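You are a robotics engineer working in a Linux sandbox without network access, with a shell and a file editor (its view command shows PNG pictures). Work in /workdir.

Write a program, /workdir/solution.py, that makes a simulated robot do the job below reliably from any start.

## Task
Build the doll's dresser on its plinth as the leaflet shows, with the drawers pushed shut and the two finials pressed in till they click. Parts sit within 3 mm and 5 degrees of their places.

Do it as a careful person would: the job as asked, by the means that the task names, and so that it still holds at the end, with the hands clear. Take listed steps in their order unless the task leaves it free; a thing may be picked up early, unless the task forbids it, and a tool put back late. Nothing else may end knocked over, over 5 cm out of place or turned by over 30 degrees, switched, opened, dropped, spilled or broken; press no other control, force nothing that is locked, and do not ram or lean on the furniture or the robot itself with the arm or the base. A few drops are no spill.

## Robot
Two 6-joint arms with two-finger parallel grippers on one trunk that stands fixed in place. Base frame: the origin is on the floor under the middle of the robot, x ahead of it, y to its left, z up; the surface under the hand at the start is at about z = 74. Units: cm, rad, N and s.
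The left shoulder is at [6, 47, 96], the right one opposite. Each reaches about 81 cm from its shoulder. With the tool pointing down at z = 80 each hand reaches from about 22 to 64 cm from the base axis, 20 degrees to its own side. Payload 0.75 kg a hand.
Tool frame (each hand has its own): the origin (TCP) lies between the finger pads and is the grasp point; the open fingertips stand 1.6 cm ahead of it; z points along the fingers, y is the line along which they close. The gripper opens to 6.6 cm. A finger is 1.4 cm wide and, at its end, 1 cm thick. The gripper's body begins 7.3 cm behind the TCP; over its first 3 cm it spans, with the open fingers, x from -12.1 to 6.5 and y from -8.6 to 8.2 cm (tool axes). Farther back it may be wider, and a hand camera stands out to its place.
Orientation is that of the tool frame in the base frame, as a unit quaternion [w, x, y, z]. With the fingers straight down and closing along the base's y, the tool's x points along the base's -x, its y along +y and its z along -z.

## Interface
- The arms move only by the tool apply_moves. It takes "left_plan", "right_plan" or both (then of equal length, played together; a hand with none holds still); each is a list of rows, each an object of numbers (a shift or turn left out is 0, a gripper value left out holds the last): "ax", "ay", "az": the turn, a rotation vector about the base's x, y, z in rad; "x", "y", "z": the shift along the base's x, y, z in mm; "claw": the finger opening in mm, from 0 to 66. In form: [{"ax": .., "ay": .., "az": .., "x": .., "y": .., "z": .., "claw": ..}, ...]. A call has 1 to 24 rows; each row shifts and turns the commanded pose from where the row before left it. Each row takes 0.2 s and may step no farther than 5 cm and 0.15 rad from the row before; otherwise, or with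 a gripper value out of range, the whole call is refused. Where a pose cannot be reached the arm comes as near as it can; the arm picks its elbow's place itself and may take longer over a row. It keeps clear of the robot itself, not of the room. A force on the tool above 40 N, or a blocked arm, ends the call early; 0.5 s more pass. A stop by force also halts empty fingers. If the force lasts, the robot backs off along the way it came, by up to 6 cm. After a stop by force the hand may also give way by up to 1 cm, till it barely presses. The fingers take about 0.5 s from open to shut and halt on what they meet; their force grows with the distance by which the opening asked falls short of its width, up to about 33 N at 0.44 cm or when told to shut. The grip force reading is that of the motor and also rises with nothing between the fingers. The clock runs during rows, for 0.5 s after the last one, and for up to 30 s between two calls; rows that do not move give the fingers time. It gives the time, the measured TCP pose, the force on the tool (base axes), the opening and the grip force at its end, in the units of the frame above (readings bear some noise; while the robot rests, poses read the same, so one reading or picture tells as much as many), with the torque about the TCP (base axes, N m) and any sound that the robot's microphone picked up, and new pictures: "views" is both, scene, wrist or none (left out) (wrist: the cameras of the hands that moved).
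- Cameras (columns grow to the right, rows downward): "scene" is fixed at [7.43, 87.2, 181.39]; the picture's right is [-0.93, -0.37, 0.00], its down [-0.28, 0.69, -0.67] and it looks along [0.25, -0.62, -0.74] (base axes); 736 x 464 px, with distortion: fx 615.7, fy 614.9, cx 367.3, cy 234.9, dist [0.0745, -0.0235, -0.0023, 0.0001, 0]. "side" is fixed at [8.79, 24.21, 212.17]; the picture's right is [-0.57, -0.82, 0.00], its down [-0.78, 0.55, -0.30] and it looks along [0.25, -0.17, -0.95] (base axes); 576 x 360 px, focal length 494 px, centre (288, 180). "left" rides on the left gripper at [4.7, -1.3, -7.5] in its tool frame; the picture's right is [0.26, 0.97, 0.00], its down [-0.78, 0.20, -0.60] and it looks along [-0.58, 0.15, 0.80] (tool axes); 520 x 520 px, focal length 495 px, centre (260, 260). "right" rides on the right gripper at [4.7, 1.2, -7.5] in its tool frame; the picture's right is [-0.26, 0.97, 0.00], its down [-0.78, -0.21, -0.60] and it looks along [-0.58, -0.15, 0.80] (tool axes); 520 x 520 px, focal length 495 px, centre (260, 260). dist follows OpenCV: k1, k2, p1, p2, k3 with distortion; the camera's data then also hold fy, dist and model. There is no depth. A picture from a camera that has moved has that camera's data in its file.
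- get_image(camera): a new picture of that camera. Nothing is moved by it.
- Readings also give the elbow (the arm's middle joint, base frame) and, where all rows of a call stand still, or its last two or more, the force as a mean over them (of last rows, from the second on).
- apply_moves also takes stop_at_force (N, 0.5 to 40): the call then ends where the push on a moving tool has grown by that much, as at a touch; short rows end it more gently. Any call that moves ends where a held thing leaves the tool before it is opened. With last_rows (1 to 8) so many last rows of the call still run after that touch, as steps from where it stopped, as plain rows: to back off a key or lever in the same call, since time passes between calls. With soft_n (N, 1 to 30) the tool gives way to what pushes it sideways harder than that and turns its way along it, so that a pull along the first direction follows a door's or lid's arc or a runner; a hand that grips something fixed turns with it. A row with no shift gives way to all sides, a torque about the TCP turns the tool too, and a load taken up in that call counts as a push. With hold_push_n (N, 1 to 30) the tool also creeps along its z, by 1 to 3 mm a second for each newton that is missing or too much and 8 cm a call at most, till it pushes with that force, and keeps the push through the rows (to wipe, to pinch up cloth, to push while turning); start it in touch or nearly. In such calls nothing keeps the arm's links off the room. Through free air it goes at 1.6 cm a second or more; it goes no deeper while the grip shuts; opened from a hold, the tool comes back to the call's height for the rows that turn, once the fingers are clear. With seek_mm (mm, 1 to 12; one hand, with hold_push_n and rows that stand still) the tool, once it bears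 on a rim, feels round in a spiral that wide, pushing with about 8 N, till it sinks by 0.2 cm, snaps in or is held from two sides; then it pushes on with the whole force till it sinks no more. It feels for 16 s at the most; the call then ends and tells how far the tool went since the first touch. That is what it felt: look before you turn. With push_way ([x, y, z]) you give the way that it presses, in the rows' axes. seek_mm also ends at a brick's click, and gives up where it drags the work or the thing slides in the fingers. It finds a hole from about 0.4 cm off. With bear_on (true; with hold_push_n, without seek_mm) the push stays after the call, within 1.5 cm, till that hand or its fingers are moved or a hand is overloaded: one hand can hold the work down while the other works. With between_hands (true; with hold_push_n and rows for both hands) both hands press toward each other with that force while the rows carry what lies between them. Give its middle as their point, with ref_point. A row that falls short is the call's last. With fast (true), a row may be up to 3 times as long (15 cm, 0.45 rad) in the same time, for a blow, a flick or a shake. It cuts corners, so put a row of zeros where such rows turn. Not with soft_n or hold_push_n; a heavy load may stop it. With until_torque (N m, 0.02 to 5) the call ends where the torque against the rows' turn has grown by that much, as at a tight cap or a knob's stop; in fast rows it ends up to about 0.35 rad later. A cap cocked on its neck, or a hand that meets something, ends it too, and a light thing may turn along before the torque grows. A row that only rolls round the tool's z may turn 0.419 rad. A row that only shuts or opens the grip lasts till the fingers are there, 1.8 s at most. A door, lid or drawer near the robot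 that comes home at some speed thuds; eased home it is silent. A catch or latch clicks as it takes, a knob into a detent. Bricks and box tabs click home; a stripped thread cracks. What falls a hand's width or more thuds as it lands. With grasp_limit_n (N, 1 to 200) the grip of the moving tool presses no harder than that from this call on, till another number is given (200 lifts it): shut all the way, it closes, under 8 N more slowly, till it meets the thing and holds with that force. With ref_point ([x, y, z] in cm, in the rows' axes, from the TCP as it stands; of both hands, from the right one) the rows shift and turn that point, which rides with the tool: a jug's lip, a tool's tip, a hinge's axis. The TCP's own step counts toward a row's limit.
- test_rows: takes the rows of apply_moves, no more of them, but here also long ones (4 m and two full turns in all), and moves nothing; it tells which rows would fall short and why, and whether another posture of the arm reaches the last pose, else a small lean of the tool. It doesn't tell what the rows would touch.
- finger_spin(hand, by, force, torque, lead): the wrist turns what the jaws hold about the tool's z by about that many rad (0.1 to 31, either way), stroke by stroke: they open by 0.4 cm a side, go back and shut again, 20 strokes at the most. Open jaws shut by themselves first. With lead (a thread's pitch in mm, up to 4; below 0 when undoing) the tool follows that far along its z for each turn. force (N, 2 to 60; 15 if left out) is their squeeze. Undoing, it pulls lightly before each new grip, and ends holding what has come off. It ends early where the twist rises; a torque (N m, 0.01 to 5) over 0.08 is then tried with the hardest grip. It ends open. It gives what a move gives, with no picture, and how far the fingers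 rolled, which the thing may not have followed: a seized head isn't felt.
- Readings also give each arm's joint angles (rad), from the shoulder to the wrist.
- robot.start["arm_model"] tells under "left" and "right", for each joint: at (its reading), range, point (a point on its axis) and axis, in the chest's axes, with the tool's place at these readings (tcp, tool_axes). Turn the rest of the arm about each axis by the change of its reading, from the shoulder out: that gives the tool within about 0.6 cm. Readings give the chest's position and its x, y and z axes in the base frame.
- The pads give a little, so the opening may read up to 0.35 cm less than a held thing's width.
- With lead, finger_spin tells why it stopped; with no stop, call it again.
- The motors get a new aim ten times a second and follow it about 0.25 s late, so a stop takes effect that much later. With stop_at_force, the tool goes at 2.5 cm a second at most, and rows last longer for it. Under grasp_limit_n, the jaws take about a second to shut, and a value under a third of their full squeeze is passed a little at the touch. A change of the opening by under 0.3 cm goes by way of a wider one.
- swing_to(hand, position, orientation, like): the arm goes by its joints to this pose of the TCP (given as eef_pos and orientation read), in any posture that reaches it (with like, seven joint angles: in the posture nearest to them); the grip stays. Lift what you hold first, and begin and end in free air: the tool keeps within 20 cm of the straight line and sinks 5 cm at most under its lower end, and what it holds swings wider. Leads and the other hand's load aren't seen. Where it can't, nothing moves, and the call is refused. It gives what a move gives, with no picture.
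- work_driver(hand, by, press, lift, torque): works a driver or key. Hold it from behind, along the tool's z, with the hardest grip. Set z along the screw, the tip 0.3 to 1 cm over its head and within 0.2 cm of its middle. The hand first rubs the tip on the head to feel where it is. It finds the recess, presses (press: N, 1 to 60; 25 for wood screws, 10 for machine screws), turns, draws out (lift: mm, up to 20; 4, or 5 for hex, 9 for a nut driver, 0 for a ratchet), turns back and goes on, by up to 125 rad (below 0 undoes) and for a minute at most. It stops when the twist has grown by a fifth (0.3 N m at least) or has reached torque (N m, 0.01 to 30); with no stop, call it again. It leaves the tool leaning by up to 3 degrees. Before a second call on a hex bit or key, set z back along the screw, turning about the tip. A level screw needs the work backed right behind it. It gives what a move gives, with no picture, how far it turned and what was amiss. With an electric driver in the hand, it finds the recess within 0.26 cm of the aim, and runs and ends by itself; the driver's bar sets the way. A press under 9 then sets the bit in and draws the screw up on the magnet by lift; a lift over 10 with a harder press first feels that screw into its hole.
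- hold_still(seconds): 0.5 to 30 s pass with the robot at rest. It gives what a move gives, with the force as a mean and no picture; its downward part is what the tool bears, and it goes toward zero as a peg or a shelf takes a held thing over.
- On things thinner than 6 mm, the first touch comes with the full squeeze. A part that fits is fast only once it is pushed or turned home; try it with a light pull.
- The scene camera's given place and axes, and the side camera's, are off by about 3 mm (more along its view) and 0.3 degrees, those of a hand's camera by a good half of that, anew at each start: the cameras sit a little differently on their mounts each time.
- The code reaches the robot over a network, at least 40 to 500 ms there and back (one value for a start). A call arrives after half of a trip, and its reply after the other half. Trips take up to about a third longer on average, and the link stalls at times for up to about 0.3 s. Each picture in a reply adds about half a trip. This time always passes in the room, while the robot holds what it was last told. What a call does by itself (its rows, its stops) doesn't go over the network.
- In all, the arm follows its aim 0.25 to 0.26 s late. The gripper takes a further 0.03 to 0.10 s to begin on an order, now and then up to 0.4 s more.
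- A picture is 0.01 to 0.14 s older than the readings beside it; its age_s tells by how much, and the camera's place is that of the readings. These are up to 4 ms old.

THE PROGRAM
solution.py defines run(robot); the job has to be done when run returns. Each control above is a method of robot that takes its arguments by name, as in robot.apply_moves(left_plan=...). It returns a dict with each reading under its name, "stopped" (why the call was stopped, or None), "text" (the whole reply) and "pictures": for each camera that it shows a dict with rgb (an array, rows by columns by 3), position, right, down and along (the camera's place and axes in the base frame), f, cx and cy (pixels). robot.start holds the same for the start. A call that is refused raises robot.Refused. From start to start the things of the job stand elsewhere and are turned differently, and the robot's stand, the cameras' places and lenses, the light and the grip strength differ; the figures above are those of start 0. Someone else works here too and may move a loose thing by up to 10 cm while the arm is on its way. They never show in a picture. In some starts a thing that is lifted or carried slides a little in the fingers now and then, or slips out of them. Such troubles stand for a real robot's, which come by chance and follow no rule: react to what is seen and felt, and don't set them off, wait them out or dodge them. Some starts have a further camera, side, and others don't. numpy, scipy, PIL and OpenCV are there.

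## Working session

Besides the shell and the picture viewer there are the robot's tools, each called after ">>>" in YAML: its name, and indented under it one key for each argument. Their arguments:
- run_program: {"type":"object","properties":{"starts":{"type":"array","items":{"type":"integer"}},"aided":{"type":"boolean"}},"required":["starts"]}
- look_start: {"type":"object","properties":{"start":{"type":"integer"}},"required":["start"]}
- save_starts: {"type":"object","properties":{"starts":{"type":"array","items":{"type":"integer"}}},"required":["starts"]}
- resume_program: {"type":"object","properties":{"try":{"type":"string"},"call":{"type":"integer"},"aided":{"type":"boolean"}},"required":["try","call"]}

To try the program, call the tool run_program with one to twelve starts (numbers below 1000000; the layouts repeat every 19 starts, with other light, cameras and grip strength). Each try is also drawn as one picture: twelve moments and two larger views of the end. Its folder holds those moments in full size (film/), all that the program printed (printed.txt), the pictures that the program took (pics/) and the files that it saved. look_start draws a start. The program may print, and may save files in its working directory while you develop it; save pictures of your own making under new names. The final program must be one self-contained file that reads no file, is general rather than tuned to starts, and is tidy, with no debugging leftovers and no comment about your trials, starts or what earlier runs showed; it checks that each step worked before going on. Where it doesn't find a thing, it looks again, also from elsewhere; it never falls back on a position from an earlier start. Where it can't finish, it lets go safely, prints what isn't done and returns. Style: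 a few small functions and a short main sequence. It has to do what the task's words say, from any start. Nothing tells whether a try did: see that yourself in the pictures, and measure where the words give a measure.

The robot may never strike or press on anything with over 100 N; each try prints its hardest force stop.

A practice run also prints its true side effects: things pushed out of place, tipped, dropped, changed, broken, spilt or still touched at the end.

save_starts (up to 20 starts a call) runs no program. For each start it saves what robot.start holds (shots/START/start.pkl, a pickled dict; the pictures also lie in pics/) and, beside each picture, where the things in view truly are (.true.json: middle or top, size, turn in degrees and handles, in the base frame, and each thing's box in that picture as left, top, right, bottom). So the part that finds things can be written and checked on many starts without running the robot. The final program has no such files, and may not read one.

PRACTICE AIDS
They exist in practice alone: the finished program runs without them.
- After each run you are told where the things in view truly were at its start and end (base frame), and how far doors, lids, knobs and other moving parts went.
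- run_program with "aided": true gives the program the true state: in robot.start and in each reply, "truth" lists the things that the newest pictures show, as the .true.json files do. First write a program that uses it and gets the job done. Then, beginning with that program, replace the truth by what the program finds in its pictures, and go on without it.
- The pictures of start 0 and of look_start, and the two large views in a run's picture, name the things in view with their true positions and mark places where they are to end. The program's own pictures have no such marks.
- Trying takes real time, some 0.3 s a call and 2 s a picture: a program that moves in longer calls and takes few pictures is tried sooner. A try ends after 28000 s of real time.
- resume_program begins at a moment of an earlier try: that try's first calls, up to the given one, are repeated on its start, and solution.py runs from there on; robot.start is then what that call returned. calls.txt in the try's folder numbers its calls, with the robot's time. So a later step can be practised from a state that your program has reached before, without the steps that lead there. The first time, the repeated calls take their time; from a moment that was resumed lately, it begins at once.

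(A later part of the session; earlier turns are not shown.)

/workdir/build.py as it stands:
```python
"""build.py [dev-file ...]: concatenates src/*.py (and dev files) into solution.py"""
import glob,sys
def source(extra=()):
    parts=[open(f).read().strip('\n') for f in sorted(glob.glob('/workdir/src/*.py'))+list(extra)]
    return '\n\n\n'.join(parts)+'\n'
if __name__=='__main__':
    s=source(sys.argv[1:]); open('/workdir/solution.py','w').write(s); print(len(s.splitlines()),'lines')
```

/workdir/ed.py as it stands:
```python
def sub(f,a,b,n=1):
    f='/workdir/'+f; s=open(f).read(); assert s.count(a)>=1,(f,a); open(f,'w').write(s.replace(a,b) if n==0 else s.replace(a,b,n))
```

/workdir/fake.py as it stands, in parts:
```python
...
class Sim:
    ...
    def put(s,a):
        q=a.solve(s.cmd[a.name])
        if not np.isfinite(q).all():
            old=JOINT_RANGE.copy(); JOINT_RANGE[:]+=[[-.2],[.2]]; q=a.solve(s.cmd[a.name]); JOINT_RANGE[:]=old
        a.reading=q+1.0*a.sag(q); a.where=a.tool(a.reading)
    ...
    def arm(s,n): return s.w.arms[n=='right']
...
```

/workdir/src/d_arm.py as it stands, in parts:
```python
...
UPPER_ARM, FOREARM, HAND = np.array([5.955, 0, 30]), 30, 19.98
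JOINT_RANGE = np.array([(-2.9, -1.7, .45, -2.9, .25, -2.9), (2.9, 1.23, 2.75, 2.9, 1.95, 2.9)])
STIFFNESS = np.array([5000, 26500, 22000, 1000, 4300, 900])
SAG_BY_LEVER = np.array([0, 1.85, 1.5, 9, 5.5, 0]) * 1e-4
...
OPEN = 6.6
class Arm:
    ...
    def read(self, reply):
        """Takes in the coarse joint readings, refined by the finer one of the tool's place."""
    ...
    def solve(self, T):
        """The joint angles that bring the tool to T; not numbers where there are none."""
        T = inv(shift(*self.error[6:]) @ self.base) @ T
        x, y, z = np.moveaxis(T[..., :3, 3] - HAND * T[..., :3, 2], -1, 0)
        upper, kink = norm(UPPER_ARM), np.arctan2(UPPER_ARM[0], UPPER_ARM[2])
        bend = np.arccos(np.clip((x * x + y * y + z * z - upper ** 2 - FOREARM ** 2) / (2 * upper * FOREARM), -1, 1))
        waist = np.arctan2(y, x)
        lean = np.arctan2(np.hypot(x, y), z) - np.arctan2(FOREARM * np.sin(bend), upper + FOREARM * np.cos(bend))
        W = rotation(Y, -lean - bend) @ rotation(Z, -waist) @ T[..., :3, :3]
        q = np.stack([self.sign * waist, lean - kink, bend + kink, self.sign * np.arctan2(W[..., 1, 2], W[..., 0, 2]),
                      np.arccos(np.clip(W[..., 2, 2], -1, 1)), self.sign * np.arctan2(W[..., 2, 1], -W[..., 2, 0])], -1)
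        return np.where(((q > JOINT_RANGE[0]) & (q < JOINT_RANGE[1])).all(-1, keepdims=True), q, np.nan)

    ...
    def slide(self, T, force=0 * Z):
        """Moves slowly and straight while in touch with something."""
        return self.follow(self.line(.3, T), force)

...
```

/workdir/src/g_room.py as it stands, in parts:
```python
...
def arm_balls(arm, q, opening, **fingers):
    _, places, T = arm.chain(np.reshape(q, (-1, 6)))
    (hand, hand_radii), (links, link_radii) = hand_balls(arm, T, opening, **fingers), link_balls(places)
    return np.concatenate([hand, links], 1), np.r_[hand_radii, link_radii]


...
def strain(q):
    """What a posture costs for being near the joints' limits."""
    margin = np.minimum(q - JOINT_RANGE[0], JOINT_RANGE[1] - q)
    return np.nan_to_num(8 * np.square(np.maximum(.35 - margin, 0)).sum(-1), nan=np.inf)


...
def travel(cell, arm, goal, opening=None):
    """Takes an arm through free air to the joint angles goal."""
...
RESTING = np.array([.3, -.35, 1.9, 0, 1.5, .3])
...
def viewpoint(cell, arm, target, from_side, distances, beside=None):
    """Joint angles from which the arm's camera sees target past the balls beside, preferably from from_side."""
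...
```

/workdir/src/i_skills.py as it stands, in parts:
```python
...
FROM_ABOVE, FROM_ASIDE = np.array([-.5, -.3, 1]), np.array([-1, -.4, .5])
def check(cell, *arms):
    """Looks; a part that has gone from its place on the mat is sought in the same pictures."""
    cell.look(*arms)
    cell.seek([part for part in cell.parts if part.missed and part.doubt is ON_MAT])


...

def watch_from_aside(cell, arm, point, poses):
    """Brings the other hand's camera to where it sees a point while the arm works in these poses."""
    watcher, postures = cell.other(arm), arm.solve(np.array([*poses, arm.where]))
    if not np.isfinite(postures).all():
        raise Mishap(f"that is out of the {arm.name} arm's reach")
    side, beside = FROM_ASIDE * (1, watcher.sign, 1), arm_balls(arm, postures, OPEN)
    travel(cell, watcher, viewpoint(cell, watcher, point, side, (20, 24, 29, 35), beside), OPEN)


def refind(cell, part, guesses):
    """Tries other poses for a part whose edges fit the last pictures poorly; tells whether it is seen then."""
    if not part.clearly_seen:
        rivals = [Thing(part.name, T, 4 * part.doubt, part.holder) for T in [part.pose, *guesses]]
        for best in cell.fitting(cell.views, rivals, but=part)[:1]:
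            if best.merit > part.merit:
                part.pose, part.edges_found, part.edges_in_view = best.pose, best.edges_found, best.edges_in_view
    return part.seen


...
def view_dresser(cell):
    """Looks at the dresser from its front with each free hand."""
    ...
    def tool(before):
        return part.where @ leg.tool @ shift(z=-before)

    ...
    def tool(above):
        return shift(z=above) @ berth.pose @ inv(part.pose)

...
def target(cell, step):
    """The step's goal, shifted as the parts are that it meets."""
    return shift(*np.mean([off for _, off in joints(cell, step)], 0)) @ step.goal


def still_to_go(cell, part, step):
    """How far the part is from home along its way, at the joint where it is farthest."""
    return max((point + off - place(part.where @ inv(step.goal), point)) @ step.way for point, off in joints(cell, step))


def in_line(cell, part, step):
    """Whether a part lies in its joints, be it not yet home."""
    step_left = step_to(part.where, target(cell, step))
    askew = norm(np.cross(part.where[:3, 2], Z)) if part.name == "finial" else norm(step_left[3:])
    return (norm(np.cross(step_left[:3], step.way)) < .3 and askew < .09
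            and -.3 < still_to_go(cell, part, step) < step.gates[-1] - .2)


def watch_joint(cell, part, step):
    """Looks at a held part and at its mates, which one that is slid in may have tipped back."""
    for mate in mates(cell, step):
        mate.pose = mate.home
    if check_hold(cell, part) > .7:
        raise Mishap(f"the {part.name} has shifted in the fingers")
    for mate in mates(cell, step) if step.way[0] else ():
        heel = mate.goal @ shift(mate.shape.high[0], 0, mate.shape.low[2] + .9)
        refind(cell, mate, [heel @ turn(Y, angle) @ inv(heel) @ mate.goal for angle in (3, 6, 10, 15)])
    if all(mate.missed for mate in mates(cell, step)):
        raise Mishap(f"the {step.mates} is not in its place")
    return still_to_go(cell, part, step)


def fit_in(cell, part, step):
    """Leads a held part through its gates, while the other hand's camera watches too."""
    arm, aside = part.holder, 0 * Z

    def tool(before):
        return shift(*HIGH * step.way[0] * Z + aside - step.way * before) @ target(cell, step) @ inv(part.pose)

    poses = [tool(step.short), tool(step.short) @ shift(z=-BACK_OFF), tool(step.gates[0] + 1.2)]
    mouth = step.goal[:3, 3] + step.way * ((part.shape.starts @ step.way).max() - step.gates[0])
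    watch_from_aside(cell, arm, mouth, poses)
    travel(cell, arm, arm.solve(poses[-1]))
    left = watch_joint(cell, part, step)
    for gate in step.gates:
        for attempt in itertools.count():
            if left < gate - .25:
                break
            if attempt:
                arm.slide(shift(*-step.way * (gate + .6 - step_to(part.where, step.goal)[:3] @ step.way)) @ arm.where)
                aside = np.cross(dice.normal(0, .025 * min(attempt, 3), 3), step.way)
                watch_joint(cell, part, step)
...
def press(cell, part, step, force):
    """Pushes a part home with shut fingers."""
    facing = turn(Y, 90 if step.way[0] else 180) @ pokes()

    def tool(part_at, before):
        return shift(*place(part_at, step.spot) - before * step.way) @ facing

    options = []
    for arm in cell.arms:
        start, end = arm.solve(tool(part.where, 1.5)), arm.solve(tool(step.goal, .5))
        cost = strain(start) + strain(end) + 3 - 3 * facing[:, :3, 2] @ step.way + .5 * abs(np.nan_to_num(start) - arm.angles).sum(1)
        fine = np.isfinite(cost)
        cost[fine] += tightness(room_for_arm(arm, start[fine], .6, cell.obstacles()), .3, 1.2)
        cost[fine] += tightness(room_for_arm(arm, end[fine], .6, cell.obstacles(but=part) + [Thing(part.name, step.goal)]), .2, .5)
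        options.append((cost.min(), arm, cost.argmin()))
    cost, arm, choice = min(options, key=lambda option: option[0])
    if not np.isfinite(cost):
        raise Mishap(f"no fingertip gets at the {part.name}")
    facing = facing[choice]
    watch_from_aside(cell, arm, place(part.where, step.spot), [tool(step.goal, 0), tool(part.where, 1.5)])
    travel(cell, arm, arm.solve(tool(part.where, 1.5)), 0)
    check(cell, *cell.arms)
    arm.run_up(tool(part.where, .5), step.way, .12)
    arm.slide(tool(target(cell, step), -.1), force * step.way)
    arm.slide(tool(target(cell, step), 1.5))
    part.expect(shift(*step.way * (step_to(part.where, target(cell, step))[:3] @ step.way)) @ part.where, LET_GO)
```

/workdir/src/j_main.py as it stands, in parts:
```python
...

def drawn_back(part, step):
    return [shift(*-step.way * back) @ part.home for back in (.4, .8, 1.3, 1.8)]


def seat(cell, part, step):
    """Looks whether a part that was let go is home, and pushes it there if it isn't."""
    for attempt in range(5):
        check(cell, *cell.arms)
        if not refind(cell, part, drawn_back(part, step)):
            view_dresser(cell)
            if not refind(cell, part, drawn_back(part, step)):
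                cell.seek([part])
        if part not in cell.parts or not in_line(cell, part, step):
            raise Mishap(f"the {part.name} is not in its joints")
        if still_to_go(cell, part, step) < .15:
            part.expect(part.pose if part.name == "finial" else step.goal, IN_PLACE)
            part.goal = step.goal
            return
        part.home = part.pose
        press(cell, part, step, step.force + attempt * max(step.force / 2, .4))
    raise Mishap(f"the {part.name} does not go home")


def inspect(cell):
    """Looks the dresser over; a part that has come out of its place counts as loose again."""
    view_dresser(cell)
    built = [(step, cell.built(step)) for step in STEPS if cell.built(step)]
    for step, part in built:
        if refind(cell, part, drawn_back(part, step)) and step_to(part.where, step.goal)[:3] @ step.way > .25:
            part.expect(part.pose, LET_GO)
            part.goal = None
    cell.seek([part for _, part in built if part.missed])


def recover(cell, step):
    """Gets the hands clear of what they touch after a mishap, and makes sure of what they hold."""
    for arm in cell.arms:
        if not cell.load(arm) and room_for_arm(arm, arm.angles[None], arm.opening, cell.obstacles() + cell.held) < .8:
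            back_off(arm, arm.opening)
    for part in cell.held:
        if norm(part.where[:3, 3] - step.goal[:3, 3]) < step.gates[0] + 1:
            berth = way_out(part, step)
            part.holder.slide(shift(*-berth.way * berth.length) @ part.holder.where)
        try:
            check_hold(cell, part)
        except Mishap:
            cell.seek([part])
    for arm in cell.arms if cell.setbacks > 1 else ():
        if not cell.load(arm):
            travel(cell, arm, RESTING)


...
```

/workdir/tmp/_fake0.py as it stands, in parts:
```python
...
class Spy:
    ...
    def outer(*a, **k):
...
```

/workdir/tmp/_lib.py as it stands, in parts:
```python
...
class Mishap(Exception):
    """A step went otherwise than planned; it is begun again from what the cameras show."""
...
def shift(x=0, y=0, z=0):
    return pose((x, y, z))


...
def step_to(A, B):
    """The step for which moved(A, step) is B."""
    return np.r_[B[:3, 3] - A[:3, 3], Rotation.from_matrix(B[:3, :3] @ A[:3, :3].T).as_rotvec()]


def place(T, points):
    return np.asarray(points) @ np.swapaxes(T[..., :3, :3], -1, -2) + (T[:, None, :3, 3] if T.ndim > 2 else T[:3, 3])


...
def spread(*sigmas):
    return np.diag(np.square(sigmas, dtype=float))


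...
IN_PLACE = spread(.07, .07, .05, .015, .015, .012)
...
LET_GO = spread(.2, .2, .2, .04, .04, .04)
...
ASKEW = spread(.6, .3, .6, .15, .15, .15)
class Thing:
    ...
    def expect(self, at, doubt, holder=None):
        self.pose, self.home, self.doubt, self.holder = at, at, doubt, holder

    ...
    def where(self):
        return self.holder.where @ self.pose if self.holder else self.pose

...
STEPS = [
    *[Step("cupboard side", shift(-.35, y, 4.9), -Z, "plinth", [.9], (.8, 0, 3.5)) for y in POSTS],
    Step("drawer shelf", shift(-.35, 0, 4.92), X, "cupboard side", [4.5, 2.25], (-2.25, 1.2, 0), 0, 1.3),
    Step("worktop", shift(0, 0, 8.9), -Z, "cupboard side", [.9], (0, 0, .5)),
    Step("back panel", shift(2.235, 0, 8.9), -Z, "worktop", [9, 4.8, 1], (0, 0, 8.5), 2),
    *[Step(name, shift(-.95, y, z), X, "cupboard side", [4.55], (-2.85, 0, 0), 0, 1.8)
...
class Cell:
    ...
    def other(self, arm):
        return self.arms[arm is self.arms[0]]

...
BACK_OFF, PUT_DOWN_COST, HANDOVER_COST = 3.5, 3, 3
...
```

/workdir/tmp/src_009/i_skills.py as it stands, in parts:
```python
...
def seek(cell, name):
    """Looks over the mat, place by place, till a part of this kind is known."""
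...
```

View /workdir/tmp/a.png

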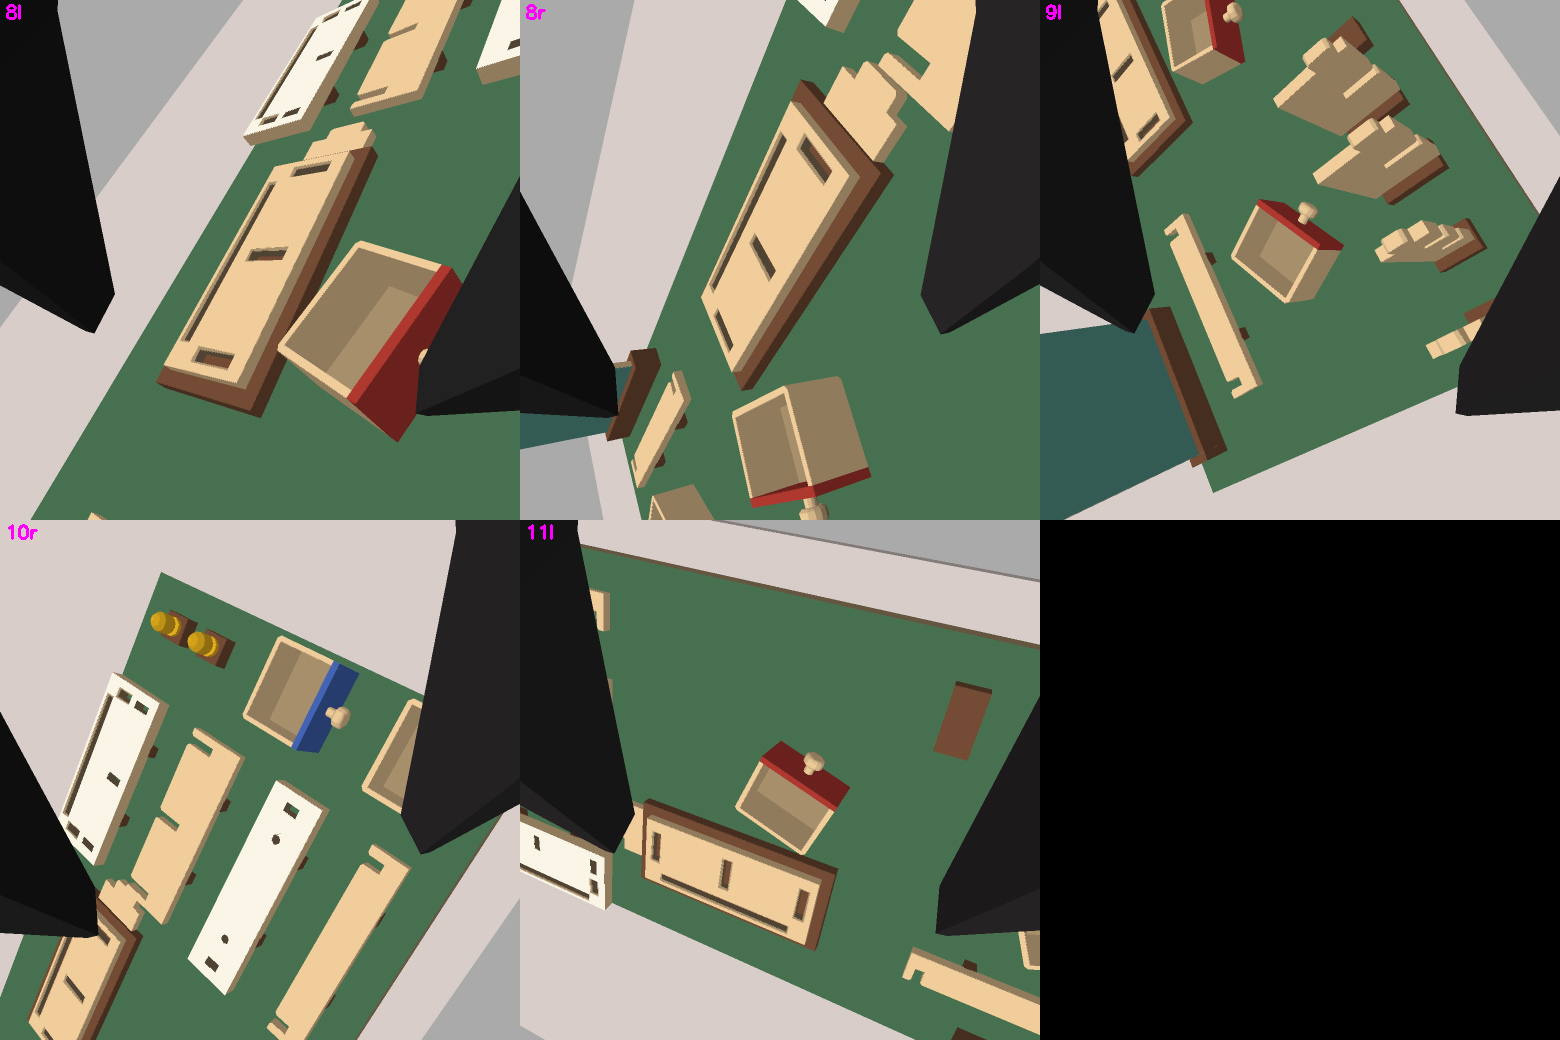

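```bash
cd /workdir && (timeout 570 python3 fake.py 0 > tmp/f0.txt 2>&1 &  timeout 570 python3 fake.py 6 > tmp/f6.txt 2>&1; wait); for f in 0 6; do cat tmp/f$f.txt | tail -n 12 | cut -c1-1200; grep 'STEP\|MISHAP\|REFOUND\|inspect' runs/fake${f}_start$f/log.txt | cut -c1-160 | tail -n 36; done
```

```text
[321 556s] real 298 cpu 298 step 7 | t lies. | Trying again: the red drawer cannot be brought to its place as it lies. | Trying again: the red drawer cannot be brought to its place as it lies. | Trying again: the red drawer cannot be brought to its place as it lies. | Trying again: the red drawer cannot be brought to its place as it lies. | Trying again: the red drawer cannot be brought to its place as it lies. | Not done: red drawer, blue drawer, blue drawer, rack side, rack side, plate shelf, plate shelf, cornice, finial, finial.
[1 0s] === STEP 0 cupboard side
[31 47s] === STEP 1 cupboard side
[53 79s] === STEP 2 cupboard side
[75 109s] === STEP 3 drawer shelf
[130 216s]    MISHAP in seat the drawer shelf is not in its joints
[168 279s] === STEP 4 worktop
[193 324s] === STEP 5 back panel
[226 375s] === STEP 6 red drawer
[251 425s]    MISHAP in press no view for the left camera
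[251 425s]    MISHAP in seat no view for the left camera
[253 425s]    MISHAP in press no view for the left camera
[253 425s]    MISHAP in seat no view for the left camera
[271 463s]      REFOUND red drawer 7/9 -> 35/36 by +0.0 -0.1 -0.2|+0.3 -0.4 -0.7
[271 463s] === STEP 7 red drawer
[282 492s]      REFOUND cupboard side 20/24 -> 20/24 by +0.0 -0.0 -0.0|-0.1 -0.2 +0.3
[304 523s]      REFOUND red drawer 12/14 -> 21/29 by -3.0 -1.0 +1.5|-0.5 -4.4 -4.6
[304 523s]    MISHAP in seat the red drawer is not in its joints
[573 1047s] real 162 cpu 161 step 7 | ot in its joints. | Trying again: no red drawer is to be seen. | Trying again: no red drawer is to be seen. | Trying again: no red drawer is to be seen. | Trying again: no red drawer is to be seen. | Trying again: no red drawer is to be seen. | Trying again: no red drawer is to be seen. | Trying again: no red drawer is to be seen. | Trying again: no red drawer is to be seen. | Not done: red drawer, blue drawer, blue drawer, rack side, rack side, plate shelf, plate shelf, cornice, finial, finial.
[1 0s] === STEP 0 cupboard side
[32 50s] === STEP 1 cupboard side
[55 91s] === STEP 2 cupboard side
[77 123s] === STEP 3 drawer shelf
[95 160s]    MISHAP in travel no free way for the right arm
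[95 160s]    MISHAP in fit_in no free way for the right arm
[97 160s]    MISHAP in travel no free way for the right arm
[97 160s]    MISHAP in fit_in no free way for the right arm
[131 213s] === STEP 4 worktop
[135 226s]    MISHAP in take the right arm cannot go straight there
[181 317s] === STEP 5 back panel
[213 362s] === STEP 6 red drawer
[249 434s]      REFOUND red drawer 1/1 -> 64/73 by -14.5 +1.4 +2.6|-0.2 -0.1 -1.0
[258 444s]      REFOUND red drawer 0/49 -> 37/50 by -14.8 -0.2 +1.1|-0.2 -0.5 -0.6
[258 444s]    MISHAP in seat the red drawer is not in its joints
[264 459s]    MISHAP in take the red drawer is not where it was
[320 581s]      REFOUND cupboard side 9/10 -> 21/31 by +1.0 -0.9 +0.8|-0.4 +2.3 +0.1
[324 584s]      REFOUND cupboard side 7/9 -> 21/31 by +1.6 -1.0 +0.9|-0.3 +3.3 +0.2
[343 622s]      REFOUND red drawer 0/0 -> 34/48 by -17.1 +0.6 +3.1|+0.0 +0.7 -0.2
[343 622s]    MISHAP in press no fingertip gets at the red drawer
[343 622s]    MISHAP in seat no fingertip gets at the red drawer
[355 647s]    MISHAP in seat the red drawer is not in its joints
[365 668s] === STEP 7 red drawer
```

```bash
cd /workdir && sed -n '/STEP 3/,/STEP 4/p' runs/fake0_start0/log.txt | grep -v ' move ' | cut -c1-170 | head -50;  sed -n '/STEP 6/,$p' runs/fake0_start0/log.txt | cut -c1-170 | head -90
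```

```text
[75 109s] === STEP 3 drawer shelf
[75 109s] take drawer shelf at [ -3.5 -18.2   1.1] right w4.5 at [ 0.  -3.2  0.3] z[ 0.    0.31 -0.95] cam[0.  1.  0.3]
[78 117s]  look18 r -0.2 +0.2 -0.0|-0.1 -0.0 -0.1 all 690/698
[78 117s]      drawer shelf 196/196 at [ -3.5 -18.2   1.1] [0.2 0.  0. ] changed +0.0 -0.0 +0.0|+0.2 +0.0 +0.0
[82 126s] lay_down [-17.    2.    0.3] [[1.0, 0.0, 0.0], [0.0, 1.0, 0.0], [0.0, 0.0, 1.0]]
[85 133s]  look19 r -0.1 -1.0 -0.9|-0.3 +0.0 +0.1 all 306/306
[85 133s]      drawer shelf 219/219 at [-17.02   1.91   2.7 ] [-0.2 -0.1  0.1] changed +0.1 -0.0 -0.0|-0.1 +0.1 +0.0
[87 136s] let_go 
[90 142s] take drawer shelf at [-17.    2.    0.3] left w4.5 at [0.  1.5 0.3] z[ 0.   -0.21 -0.98] cam[ 0.  -1.   0.2]
[96 163s]  look20 l -0.2 +0.5 -0.3|+0.2 -0.1 -0.1 all 413/413
[96 163s]      drawer shelf 230/230 at [-16.96   2.1    0.3 ] [-0.  -0.  -0.1] changed +0.4 +1.0 -0.0|-0.0 -0.0 -0.1
[100 173s] fit_in drawer shelf to [-0.35  0.    4.92]
[104 181s]  look21 l -0.0 -0.4 +0.3|-0.2 -0.1 +0.0 r +0.5 +0.5 +0.8|+0.3 +0.0 -0.1 all 863/896
[104 181s]      drawer shelf 407/413 togo 5.71 off -57.0 -0.6 +1.0|-0.1 +0.1 +0.0 changed +0.1 +0.1 +0.4|-0.1 -0.1 -0.1
[108 185s]  look22 l +0.1 +0.1 +0.1|-0.0 -0.0 -0.1 r -0.0 +0.0 +0.0|-0.0 +0.0 -0.0 all 917/955
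[108 185s]      drawer shelf 313/320 togo 4.05 off -40.4 -0.0 +1.0|+0.0 -0.1 -0.1 changed -0.0 +0.0 +0.1|+0.0 -0.0 +0.0
[112 189s]  look23 l +0.0 -0.1 -0.1|-0.0 +0.0 +0.0 r -0.0 +0.1 +0.0|-0.0 -0.0 -0.0 all 902/940
[112 189s]      drawer shelf 180/186 togo 1.81 off -18.0 -0.1 +0.9|-0.0 -0.2 +0.0 changed -0.0 -0.0 -0.1|+0.2 -0.0 +0.0
[115 191s]  look24 l +0.0 -0.0 +0.1|-0.0 +0.0 -0.0 r -0.0 +0.0 +0.0|-0.0 -0.0 -0.0 all 880/924
[115 191s]      drawer shelf 174/180 togo 1.30 off -13.0 -0.1 +1.0|+0.1 +0.0 -0.0 changed +0.0 +0.0 +0.0|+0.0 -0.1 +0.0
[115 191s] let_go 
[118 196s] seat 
[120 196s]  look25 l +0.0 -0.0 -0.0|-0.0 +0.0 +0.1 r +0.0 +0.0 -0.0|-0.0 -0.0 -0.0 all 1156/1206
[120 196s]      drawer shelf 184/193 togo 1.30 off -13.0 +0.1 +0.0|+0.0 -0.5 +0.0 changed -0.0 +0.2 -1.0|-0.0 -0.5 +0.0
[120 196s] press drawer shelf 0.0
[125 209s]  look26 l +0.2 +0.1 +0.5|-0.1 -0.1 +0.0 r -0.4 +0.0 +0.1|+0.0 +0.0 -0.0 all 713/788
[125 209s]      drawer shelf 97/125 togo 0.99 off -9.7 +2.8 -3.5|+0.0 -1.5 -0.2 changed +3.2 +2.5 -3.4|+0.0 -1.1 -0.2
[130 216s]  look27 l +0.0 -0.0 -0.1|+0.0 -0.0 -0.0 r -0.1 -0.0 +0.0|-0.0 -0.0 -0.0 all 676/748
[130 216s]      drawer shelf 69/93 togo -0.34 off +3.5 +3.0 -3.6|+0.1 -1.6 -0.1 changed +3.4 +0.2 -0.1|+0.0 -0.0 +0.1
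[130 216s]    MISHAP in seat the drawer shelf is not in its joints
[130 216s] PRINT Trying again: the drawer shelf is not in its joints.
[130 216s] recover 
[130 216s] take drawer shelf at [-0.02  0.29  4.56] left w4.5 at [0.  2.  0.3] z[ 0.   -0.21 -0.98] cam[ 0.   1.  -0.2]
[134 229s]  look28 l -0.2 -0.8 -0.2|-0.0 +0.1 -0.0 all 902/935
[134 229s]      drawer shelf 79/96 togo 0.00 off +0.0 +1.7 -0.4|-0.1 -2.4 -0.0 changed -3.3 -1.2 +3.2|-0.2 -0.9 +0.1
[138 241s] fit_in drawer shelf to [-0.35  0.    4.92]
[143 250s]  look29 l -0.2 +0.2 +0.1|+0.0 +0.1 -0.0 r +0.5 -0.4 -0.3|-0.1 +0.1 +0.0 all 1276/1334
[143 250s]      drawer shelf 304/315 togo 5.72 off -57.1 -1.7 +1.3|+0.1 +2.3 +0.1 changed -1.9 +0.1 +0.2|+2.2 +0.1 -0.5
[147 253s]  look30 l +0.1 -0.1 -0.1|-0.0 -0.0 -0.0 r +0.0 +0.0 +0.2|-0.0 +0.1 -0.0 all 1321/1389
[147 253s]      drawer shelf 307/315 togo 4.04 off -40.4 -0.0 +0.9|+0.0 -0.0 -0.0 changed +0.0 +0.0 -0.1|-0.0 +0.0 +0.0
[151 257s]  look31 l -0.0 -0.0 +0.0|-0.0 +0.0 +0.0 r +0.1 -0.0 -0.0|+0.0 +0.0 +0.0 all 1171/1231
[151 257s]      drawer shelf 181/184 togo 1.80 off -18.0 +0.0 +1.1|-0.0 +0.1 -0.0 changed +0.1 +0.0 -0.1|+0.1 -0.0 -0.0
[154 259s]  look32 l +0.0 +0.0 -0.1|+0.0 -0.0 -0.0 r +0.0 -0.0 -0.0|+0.0 +0.0 +0.0 all 1180/1236
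[154 259s]      drawer shelf 177/181 togo 1.30 off -12.9 -0.1 +0.8|+0.0 -0.0 -0.0 changed -0.1 -0.0 +0.1|-0.0 +0.0 +0.0
[154 259s] let_go 
[157 265s] seat 
[159 265s]  look33 l +0.0 -0.2 -0.2|-0.0 +0.0 -0.0 r +0.1 +0.0 -0.0|+0.0 -0.0 +0.0 all 1639/1700
[159 265s]      drawer shelf 203/207 togo 1.31 off -13.0 -0.0 -0.0|-0.1 -0.0 -0.1 changed -0.0 +0.1 -0.9|-0.1 +0.0 -0.0
[159 265s] press drawer shelf 0.0
[163 272s]  look34 l +0.1 +0.4 +0.1|-0.0 -0.0 -0.1 r -0.0 +0.4 +0.1|-0.1 -0.1 +0.0 all 886/920
[226 375s] === STEP 6 red drawer
[226 375s] take red drawer at [-9.5   4.18  1.53] left w5.5 at [-1.2  0.   0.5] z[ 0.31  0.   -0.95] cam[1.  0.  0.3]
[231 396s]  look48 l +0.5 +0.5 +0.6|+0.0 -0.0 -0.0 all 233/240
[231 396s]      red drawer 169/175 at [-9.5   4.2   1.53] [  0.1  -0.3 -18.1] changed +0.1 +0.2 +0.0|+0.1 +0.1 -0.3
[232 398s]        l move +5.6 -2.0 -19.5 miss -0.0 +0.0 -0.0|+0.0 +0.0 -0.0 F [0, 0, 0] open 6.5/0 
[233 400s]        l move +4.5 -1.5 -14.2 miss +0.0 -0.0 +0.0|+0.0 +0.0 -0.0 F [0, 0, 0] open 6.5/0 
[235 406s]        l move -0.0 +0.0 +35.1 miss -0.0 +0.0 +0.1|-0.0 -0.0 +0.0 F [0, 0, 0] open 5.4/0 
[235 406s] fit_in red drawer to [-0.95 -3.1   2.93]
[239 413s]  look49 l -0.2 -0.2 -0.4|-0.1 +0.0 +0.1 r +0.5 +0.3 +0.6|+0.0 -0.0 -0.1 all 875/885
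[239 413s]      red drawer 326/327 togo 5.81 off -57.8 -0.0 +0.6|-0.0 +0.2 +0.2 changed -0.1 -0.1 -0.1|+0.1 -0.2 +0.0
[240 415s]        l move +8.7 +0.1 +0.3 miss -0.0 +0.0 +0.0|+0.0 +0.0 -0.0 F [0, 0, 0] open 5.4/0 
[241 416s]        l move +8.0 -0.0 -0.0 miss +0.0 -0.0 +0.0|-0.0 +0.0 +0.0 F [0, 0, 0] open 5.4/0 
[243 416s]  look50 l +0.1 +0.0 -0.2|-0.0 -0.0 -0.1 r -0.1 -0.0 +0.1|+0.0 +0.0 -0.0 all 885/892
[243 416s]      red drawer 310/311 togo 4.10 off -40.9 -0.0 +0.8|+0.0 -0.0 -0.1 changed +0.0 -0.0 -0.0|+0.1 +0.0 +0.0
[244 419s]        l move +22.9 +0.0 +0.1 miss +0.0 +0.0 -0.0|-0.0 +0.0 -0.0 F [0, 0, 0] open 5.4/0 
[246 419s]  look51 l -0.2 +0.1 +0.3|+0.1 -0.0 +0.0 r -0.0 -0.0 +0.0|+0.0 +0.0 -0.0 all 806/815
[246 419s]      red drawer 203/204 togo 1.82 off -18.1 +0.2 +1.2|+0.1 -0.1 +0.0 changed +0.1 -0.0 -0.1|+0.0 +0.1 +0.0
[246 419s] let_go 
[248 423s]        l move -3.8 +0.0 +11.4 miss +0.0 -0.0 -0.0|-0.0 -0.0 -0.0 F [0, 0, 0] open 6.5/0 
[249 425s]        l move -7.2 +0.0 +21.8 miss -0.0 -0.1 +0.0|-0.0 -0.0 -0.0 F [0, 0, 0] open 6.5/0 
[249 425s] seat 
[251 425s]  look52 l +0.1 +0.1 +0.1|+0.0 +0.0 +0.0 r -0.1 +0.1 +0.2|-0.0 +0.0 -0.0 all 1112/1141
[251 425s]      red drawer 164/170 togo 1.82 off -18.1 +0.1 -0.1|-0.0 +0.2 +0.0 changed -0.0 -0.0 -1.3|-0.1 +0.3 -0.0
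[251 425s] press red drawer 0.0
[251 425s]    MISHAP in press no view for the left camera
[251 425s]    MISHAP in seat no view for the left camera
[251 425s] PRINT Trying again: no view for the left camera.
[251 425s] recover 
[251 425s] seat 
[253 425s]  look53 l +0.0 +0.0 -0.0|-0.0 +0.0 -0.0 r -0.0 +0.0 +0.1|-0.0 +0.0 -0.0 all 1098/1127
[253 425s]      red drawer 160/166 togo 1.82 off -18.1 +0.1 -0.2|-0.1 +0.3 +0.0 changed -0.0 -0.0 -0.1|-0.0 +0.1 -0.0
[253 425s] press red drawer 0.0
[253 425s]    MISHAP in press no view for the left camera
[253 425s]    MISHAP in seat no view for the left camera
[253 425s] PRINT Trying again: no view for the left camera.
[253 425s] recover 
[256 439s] seat 
[258 439s]  look54 l +0.2 +0.5 -0.6|+0.0 -0.1 +0.0 r +0.5 -0.4 +0.0|-0.1 +0.0 -0.2 all 513/517
[258 439s]      red drawer 0/0 togo 1.82 off -18.2 +0.1 -0.2|-0.1 +0.3 +0.0 changed +0.0 +0.0 +0.0|+0.0 +0.0 +0.0
[258 439s] view_dresser 
[262 448s]  look55 l +0.3 -0.8 +0.4|+0.1 +0.1 -0.1 r +0.1 +0.2 -0.4|+0.0 +0.0 +0.1 all 1437/1490
[262 448s]      red drawer 204/211 togo 1.82 off -18.2 +0.1 +0.1|+0.1 +0.2 -0.0 changed -0.0 -0.0 +0.3|+0.1 -0.0 -0.0
[262 448s] press red drawer 0.0
[266 456s]  look56 l -0.6 -0.6 +0.4|-0.2 +0.0 -0.1 r +0.3 -0.1 -0.9|-0.1 -0.0 +0.0 all 1035/1062
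[266 456s]      red drawer 160/162 togo 1.82 off -18.1 -0.0 -0.2|-0.2 +0.8 -0.0 changed +0.1 -0.2 -0.3|-0.3 +0.5 -0.0
[267 458s]        l move +10.7 +0.4 -0.4 miss +0.0 -0.0 -0.0|+0.1 -0.0 -0.0 F [0, 0, 0] open 0.0/0 
[268 461s]        l move +24.1 +0.1 -0.2 miss +0.0 -0.0 -0.0|-0.0 +0.0 -0.0 F [0, 0, 0] open 0.0/0 
[269 463s]        l move -16.0 +0.0 +0.0 miss +0.0 +0.0 -0.0|-0.0 +0.0 +0.0 F [0, 0, 0] open 0.0/0 
[271 463s]  look57 l +0.1 -0.1 -0.1|+0.0 -0.0 +0.0 r -0.0 +0.0 -0.0|+0.0 +0.0 -0.0 all 917/944
[271 463s]      red drawer 7/9 togo 0.03 off -0.2 -0.2 -0.3|-0.2 +0.8 +0.2 changed -0.1 -0.1 -0.1|-0.0 +0.0 +0.2
[271 463s]      REFOUND red drawer 7/9 -> 35/36 by +0.0 -0.1 -0.2|+0.3 -0.4 -0.7
[271 463s] === STEP 7 red drawer
[271 463s] take red drawer at [-7.7  21.49  1.53] left w5.5 at [-1.2  0.   0.5] z[ 0.67  0.   -0.74] cam[0.7 0.  0.7]
[274 473s]  look58 l -0.2 +0.4 +0.2|+0.0 -0.1 -0.2 all 298/300
[274 473s]      red drawer 215/215 at [-7.7  21.49  1.54] [-0.2  0.1 26.8] changed -0.0 -0.0 +0.0|-0.1 +0.3 -0.1
[275 475s]        l move +12.3 +5.6 -14.8 miss +0.0 -0.0 +0.0|+0.0 -0.0 +0.0 F [0, 0, 0] open 6.5/0 
[276 478s]        l move +8.9 +4.5 -11.2 miss +0.1 -0.0 +0.0|-0.0 +0.0 +0.0 F [0, 0, 0] open 6.5/0 
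[278 483s]        l move -0.0 -0.0 +35.1 miss +0.1 -0.0 +0.0|-0.0 -0.0 -0.0 F [0, 0, 0] open 5.41/0 
[278 483s] fit_in red drawer to [-0.95  3.1   2.93]
[282 492s]  look59 l +0.0 -0.1 -0.4|+0.0 +0.1 +0.1 r -0.3 +0.3 +0.9|-0.0 +0.0 -0.1 all 848/885
[282 492s]      red drawer 412/417 togo 5.76 off -57.5 +0.1 +0.6|+0.3 +0.0 +0.2 changed +0.0 -0.0 -0.1|+0.3 +0.1 +0.1
[282 492s]      REFOUND cupboard side 20/24 -> 20/24 by +0.0 -0.0 -0.0|-0.1 -0.2 +0.3
[283 494s]        l move +8.6 +0.0 +0.3 miss +0.0 -0.0 -0.0|+0.0 -0.0 -0.0 F [0, 0, 0] open 5.41/0 
[284 495s]        l move +8.0 +0.0 +0.0 miss +0.0 -0.0 -0.0|+0.0 -0.0 -0.0 F [0, 0, 0] open 5.41/0 
[286 495s]  look60 l -0.2 +0.0 +0.1|-0.0 -0.0 -0.0 r -0.0 -0.0 +0.1|-0.0 +0.0 -0.0 all 845/877
[286 495s]      red drawer 348/350 togo 4.14 off -41.2 +0.0 +1.0|-0.2 -0.0 -0.0 changed -0.0 +0.0 +0.0|-0.1 -0.0 -0.1
[287 498s]        l move +23.2 -0.1 -0.1 miss +0.0 +0.0 -0.0|-0.0 +0.0 +0.0 F [0, 0, 0] open 5.41/0 
[289 498s]  look61 l -0.0 -0.0 -0.1|+0.1 -0.1 +0.0 r -0.0 -0.1 +0.1|-0.0 +0.0 -0.0 all 847/885
[289 498s]      red drawer 259/261 togo 1.81 off -18.0 -0.0 +0.8|+0.2 -0.0 +0.1 changed +0.0 -0.0 -0.0|+0.2 -0.0 +0.1
[289 498s] let_go 
[291 502s]        l move -8.0 +0.0 +8.9 miss +0.0 -0.0 -0.0|-0.0 +0.0 +0.0 F [0, 0, 0] open 6.5/0 
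[292 504s]        l move -15.4 +0.1 +17.1 miss -0.0 -0.1 -0.0|-0.0 +0.0 -0.0 F [0, 0, 0] open 6.5/0 
[292 504s] seat 
[294 504s]  look62 l +0.0 -0.1 -0.2|+0.0 -0.0 +0.0 r -0.0 -0.0 +0.0|-0.0 -0.0 +0.0 all 936/980
[294 504s]      red drawer 298/303 togo 1.82 off -18.0 +0.1 -0.0|+0.1 -0.1 +0.1 changed +0.0 +0.0 -0.8|-0.1 -0.0 +0.0
[294 504s] press red drawer 0.0
[299 516s]  look63 l +0.2 +0.4 +0.3|-0.1 +0.3 +0.1 r -0.0 -0.3 -0.0|+0.1 -0.0 +0.1 all 587/621
[299 516s]      red drawer 132/139 togo 1.80 off -17.9 -0.1 +0.0|-0.0 +0.2 +0.1 changed -0.1 -0.1 +0.0|-0.1 +0.3 +0.0
[300 518s]        l move +9.7 -0.5 -0.1 miss +0.0 +0.0 +0.1|-0.1 +0.0 +0.0 F [0, 0, 0] open 0.0/0 
[301 521s]        l move +23.9 +0.1 -0.2 miss +0.0 +0.0 -0.1|+0.0 -0.0 -0.0 F [0, 0, 0] open 0.0/0 
[302 523s]        l move -16.0 -0.0 +0.1 miss +0.0 +0.0 -0.0|+0.0 -0.0 -0.0 F [0, 0, 0] open 0.0/0 
[304 523s]  look64 l -0.2 +0.1 -0.1|+0.1 -0.0 -0.2 r -0.0 +0.1 -0.2|+0.0 -0.0 -0.0 all 533/566
[304 523s]      red drawer 12/14 togo -0.01 off +0.2 +0.1 +0.1|-0.1 +0.3 +0.2 changed +0.3 +0.2 +0.1|-0.0 +0.1 +0.0
[304 523s]      REFOUND red drawer 12/14 -> 21/29 by -3.0 -1.0 +1.5|-0.5 -4.4 -4.6
[304 523s]    MISHAP in seat the red drawer is not in its joints
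[304 523s] PRINT Trying again: the red drawer is not in its joints.
[304 523s] recover 
[304 523s] PRINT Trying again: the red drawer cannot be brought to its place as it lies.
[304 523s] recover 
[307 535s] PRINT Trying again: the red drawer cannot be brought to its place as it lies.
```

```bash
cd /workdir && python3 - <<'E'
from ed import sub
sub('src/d_arm.py','(2.9, 1.23, 2.75, 2.9, 1.95, 2.9)])\n','(2.9, 1.22, 2.75, 2.9, 1.95, 2.9)])\nJOINT_STOPS = JOINT_RANGE + np.outer((-1, 1), (.1, .025, .1, .1, .1, .1))\n')
sub('src/d_arm.py','((q > JOINT_RANGE[0]) & (q < JOINT_RANGE[1]))','((q > JOINT_STOPS[0]) & (q < JOINT_STOPS[1]))')
sub('src/g_room.py','''    return np.nan_to_num(8 * np.square(np.maximum(.35 - margin, 0)).sum(-1), nan=np.inf)''','''    return np.where(margin > 0, 8 * np.square(np.maximum(.35 - margin, 0)), np.inf).sum(-1)''')
sub('fake.py','old=JOINT_RANGE.copy(); JOINT_RANGE[:]+=[[-.2],[.2]]; q=a.solve(s.cmd[a.name]); JOINT_RANGE[:]=old','old=JOINT_STOPS.copy(); JOINT_STOPS[:]+=[[-.2],[.2]]; q=a.solve(s.cmd[a.name]); JOINT_STOPS[:]=old')
s=open('src/i_skills.py').read()
a=s.index('def watch_from_aside('); b=s.index('def refind(')
s=s[:a]+'''def go_watched(cell, arm, poses, point, opening=None):
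    """Takes an arm to the first of its working poses, and the other hand's camera to where it sees a point."""
    watcher, postures = cell.other(arm), arm.solve(np.array(poses))
    if not np.isfinite(postures).all():
        raise Mishap(f"that is out of the {arm.name} arm's reach")

    def watch():
        side, beside = FROM_ASIDE * (1, watcher.sign, 1), arm_balls(arm, [*postures[::-1], arm.angles], OPEN)
        travel(cell, watcher, viewpoint(cell, watcher, point, side, (20, 24, 29, 35), beside), OPEN)

    try:
        watch()
        travel(cell, arm, postures[0], opening)
    except Mishap:
        travel(cell, watcher, RESTING)
        travel(cell, arm, postures[0], opening)
        with contextlib.suppress(Mishap):
            watch()


'''+s[b:]
s=s.replace('''    poses = [tool(step.short), tool(step.short) @ shift(z=-BACK_OFF), tool(step.gates[0] + 1.2)]
''','''    poses = [tool(step.gates[0] + 1.2), tool(step.short) @ shift(z=-BACK_OFF), tool(step.short)]
''').replace('''    watch_from_aside(cell, arm, mouth, poses)
    travel(cell, arm, arm.solve(poses[-1]))
''','''    go_watched(cell, arm, poses, mouth)
''').replace('''    watch_from_aside(cell, arm, place(part.where, step.spot), [tool(step.goal, 0), tool(part.where, 1.5)])
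    travel(cell, arm, arm.solve(tool(part.where, 1.5)), 0)
''','''    go_watched(cell, arm, [tool(part.where, 1.5), tool(step.goal, 0)], place(part.where, step.spot), 0)
''').replace('''    arm.slide(tool(target(cell, step), 1.5))
    part.expect(shift(*step.way * (step_to(part.where, target(cell, step))[:3] @ step.way)) @ part.where, LET_GO)
''','''    arm.slide(tool(part.where, 1.5))
    part.pose = step.goal
''').replace('''            if best.merit > part.merit:
''','''            if best.merit > part.merit + 10:
''')
s=s.replace('''def watch_joint(''','''def found_in_joints(cell, part, step):
    """Seeks a part in the last pictures along the line on which it goes in."""
    return refind(cell, part, [shift(*-step.way * back) @ step.goal for back in (0, .4, .8, 1.3, 1.8)])


def watch_joint(''')
open('src/i_skills.py','w').write(s)
s=open('src/j_main.py').read()
a=s.index('def drawn_back('); b=s.index('def recover(')
s=s[:a]+'''def seat(cell, part, step):
    """Looks whether a part that was let go in its joints is home, and pushes it there if it isn't."""
    for attempt in range(5):
        part.home = shift(*step.way * (step_to(step.goal, part.pose)[:3] @ step.way)) @ step.goal
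        part.doubt = IN_PLACE + spread(*.25 * step.way, 0, 0, 0)
        part.pose = part.home if part.name == "finial" else part.pose
        check(cell, *cell.arms)
        if not (found_in_joints(cell, part, step) and part.clearly_seen):
            view_dresser(cell)
            if not found_in_joints(cell, part, step):
                part.expect(part.pose, ASKEW)
                cell.seek([] if refind(cell, part, []) else [part])
        if part not in cell.parts or not in_line(cell, part, step):
            raise Mishap(f"the {part.name} is not in its joints")
        if still_to_go(cell, part, step) < .15:
            part.home = part.goal = step.goal
            part.doubt = IN_PLACE
            return
        part.home = part.pose
        press(cell, part, step, step.force + attempt * max(step.force / 2, .4))
    raise Mishap(f"the {part.name} does not go home")


def inspect(cell):
    """Looks the dresser over; a part that has come out of its place counts as loose again."""
    view_dresser(cell)
    built = [(step, cell.built(step)) for step in STEPS if cell.built(step)]
    for step, part in built:
        if found_in_joints(cell, part, step) and step_to(part.where, step.goal)[:3] @ step.way > .25:
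            part.expect(part.pose, LET_GO)
            part.goal = None
    cell.seek([part for _, part in built if part.missed])


'''+s[b:]
open('src/j_main.py','w').write(s)
E
(timeout 570 python3 fake.py 0 > tmp/f0.txt 2>&1 &  timeout 570 python3 fake.py 6 > tmp/f6.txt 2>&1; wait); for f in 0 6; do cat tmp/f$f.txt | tail -n 12 | cut -c1-1200; grep 'STEP\|MISHAP\|REFOUND\|inspect\|view_dr' runs/fake${f}_start$f/log.txt | cut -c1-160 | tail -n 46; done
```

```text
[551 998s] real 166 cpu 165 step 13 | ree way for the left arm. | Trying again: the red drawer does not go home. | Trying again: no free way for the right arm. | Trying again: no free way for the right arm. | Trying again: no free way for the right arm. | Trying again: no free way for the right arm. | Trying again: no free way for the right arm. | Trying again: no free way for the right arm. | Trying again: no free way for the right arm. | Trying again: no free way for the right arm. | Not done: plate shelf, cornice, finial, finial.
[75 109s] === STEP 3 drawer shelf
[130 217s] === STEP 4 worktop
[154 258s] === STEP 5 back panel
[188 314s] === STEP 6 red drawer
[188 314s]    MISHAP in travel no free way for the left arm
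[188 314s]    MISHAP in take no free way for the left arm
[226 390s]      REFOUND red drawer 2/2 -> 69/101 by -6.6 +0.6 +1.0|-0.1 +1.0 -0.3
[235 400s]      REFOUND red drawer 0/0 -> 52/75 by -4.1 +0.3 +0.6|-0.0 +0.4 -0.1
[244 410s]      REFOUND red drawer 0/0 -> 41/65 by -7.2 +0.8 +1.1|-0.1 +0.7 -0.1
[253 419s]      REFOUND red drawer 1/1 -> 44/69 by -3.4 +0.3 +0.6|-0.1 +0.4 -0.1
[260 429s]    MISHAP in seat the red drawer does not go home
[265 440s] view_dresser 
[269 449s]      REFOUND red drawer 13/14 -> 82/85 by -0.0 -0.1 -0.1|+0.0 -0.1 +0.2
[269 449s] === STEP 7 red drawer
[303 512s]      REFOUND red drawer 0/0 -> 37/43 by -7.6 +0.6 +1.1|+0.0 +0.7 -0.1
[313 528s]      REFOUND red drawer 8/9 -> 53/57 by -0.6 -0.0 -0.1|-0.2 -0.0 +0.2
[313 528s] === STEP 8 blue drawer
[348 597s] === STEP 9 blue drawer
[397 696s] === STEP 10 rack side
[421 735s] === STEP 11 rack side
[444 776s] === STEP 12 plate shelf
[485 851s] === STEP 13 plate shelf
[509 920s]    MISHAP in travel no free way for the right arm
[511 927s]    MISHAP in travel no free way for the right arm
[511 927s]    MISHAP in fit_in no free way for the right arm
[514 931s]    MISHAP in travel no free way for the right arm
[515 934s]    MISHAP in travel no free way for the right arm
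[515 934s]    MISHAP in fit_in no free way for the right arm
[519 939s]    MISHAP in travel no free way for the right arm
[520 943s]    MISHAP in travel no free way for the right arm
[520 943s]    MISHAP in fit_in no free way for the right arm
[524 948s]    MISHAP in travel no free way for the right arm
[525 952s]    MISHAP in travel no free way for the right arm
[525 952s]    MISHAP in fit_in no free way for the right arm
[529 957s]    MISHAP in travel no free way for the right arm
[530 961s]    MISHAP in travel no free way for the right arm
[530 961s]    MISHAP in fit_in no free way for the right arm
[534 966s]    MISHAP in travel no free way for the right arm
[535 970s]    MISHAP in travel no free way for the right arm
[535 970s]    MISHAP in fit_in no free way for the right arm
[539 975s]    MISHAP in travel no free way for the right arm
[540 979s]    MISHAP in travel no free way for the right arm
[540 979s]    MISHAP in fit_in no free way for the right arm
[544 984s]    MISHAP in travel no free way for the right arm
[545 988s]    MISHAP in travel no free way for the right arm
[545 988s]    MISHAP in fit_in no free way for the right arm
[727 1457s] real 206 cpu 205 step 16 | Trying again: no free way for the left arm. | The dresser is built.
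[1 0s] === STEP 0 cupboard side
[32 50s] === STEP 1 cupboard side
[55 91s] === STEP 2 cupboard side
[77 123s] === STEP 3 drawer shelf
[95 160s]    MISHAP in travel no free way for the right arm
[127 211s] === STEP 4 worktop
[165 286s] === STEP 5 back panel
[197 330s] === STEP 6 red drawer
[233 404s]      REFOUND red drawer 0/0 -> 43/56 by -10.0 +0.9 +1.3|-0.1 +0.9 -0.2
[242 414s]      REFOUND red drawer 5/5 -> 25/25 by -0.8 +0.1 +0.1|-0.3 -0.2 -0.1
[242 414s] === STEP 7 red drawer
[293 521s]      REFOUND red drawer 0/0 -> 63/72 by -9.2 +0.8 +1.3|-0.0 +0.9 -0.2
[302 531s]      REFOUND red drawer 4/4 -> 41/52 by -8.7 +0.9 +1.4|-0.0 +1.0 -0.2
[311 541s]      REFOUND red drawer 5/5 -> 24/24 by -0.3 -0.0 +0.1|-0.2 -0.0 +0.1
[311 541s] === STEP 8 blue drawer
[366 666s] === STEP 9 blue drawer
[422 795s] === STEP 10 rack side
[475 907s] === STEP 11 rack side
[498 946s] === STEP 12 plate shelf
[540 1029s] === STEP 13 plate shelf
[548 1051s]    MISHAP in travel no free way for the left arm
[548 1051s]    MISHAP in hand_over no free way for the left arm
[602 1165s] === STEP 14 cornice
[612 1197s]    MISHAP in travel no free way for the left arm
[631 1229s] === STEP 15 finial
[675 1328s] === STEP 16 finial
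[719 1435s] inspect 
[719 1435s] view_dresser 
[723 1444s]      REFOUND red drawer 11/13 -> 47/49 by -0.4 -0.1 +0.5|+0.1 +0.7 -0.3
[723 1444s]      REFOUND red drawer 13/15 -> 53/58 by -0.3 -0.0 +0.6|-0.3 +0.7 +0.0
[723 1444s]      REFOUND blue drawer 12/12 -> 37/37 by -0.4 -0.0 +0.1|+0.1 +0.2 -0.2
[723 1444s]      REFOUND blue drawer 15/16 -> 32/34 by -1.0 +0.0 +0.4|-0.2 +0.2 +1.0
```

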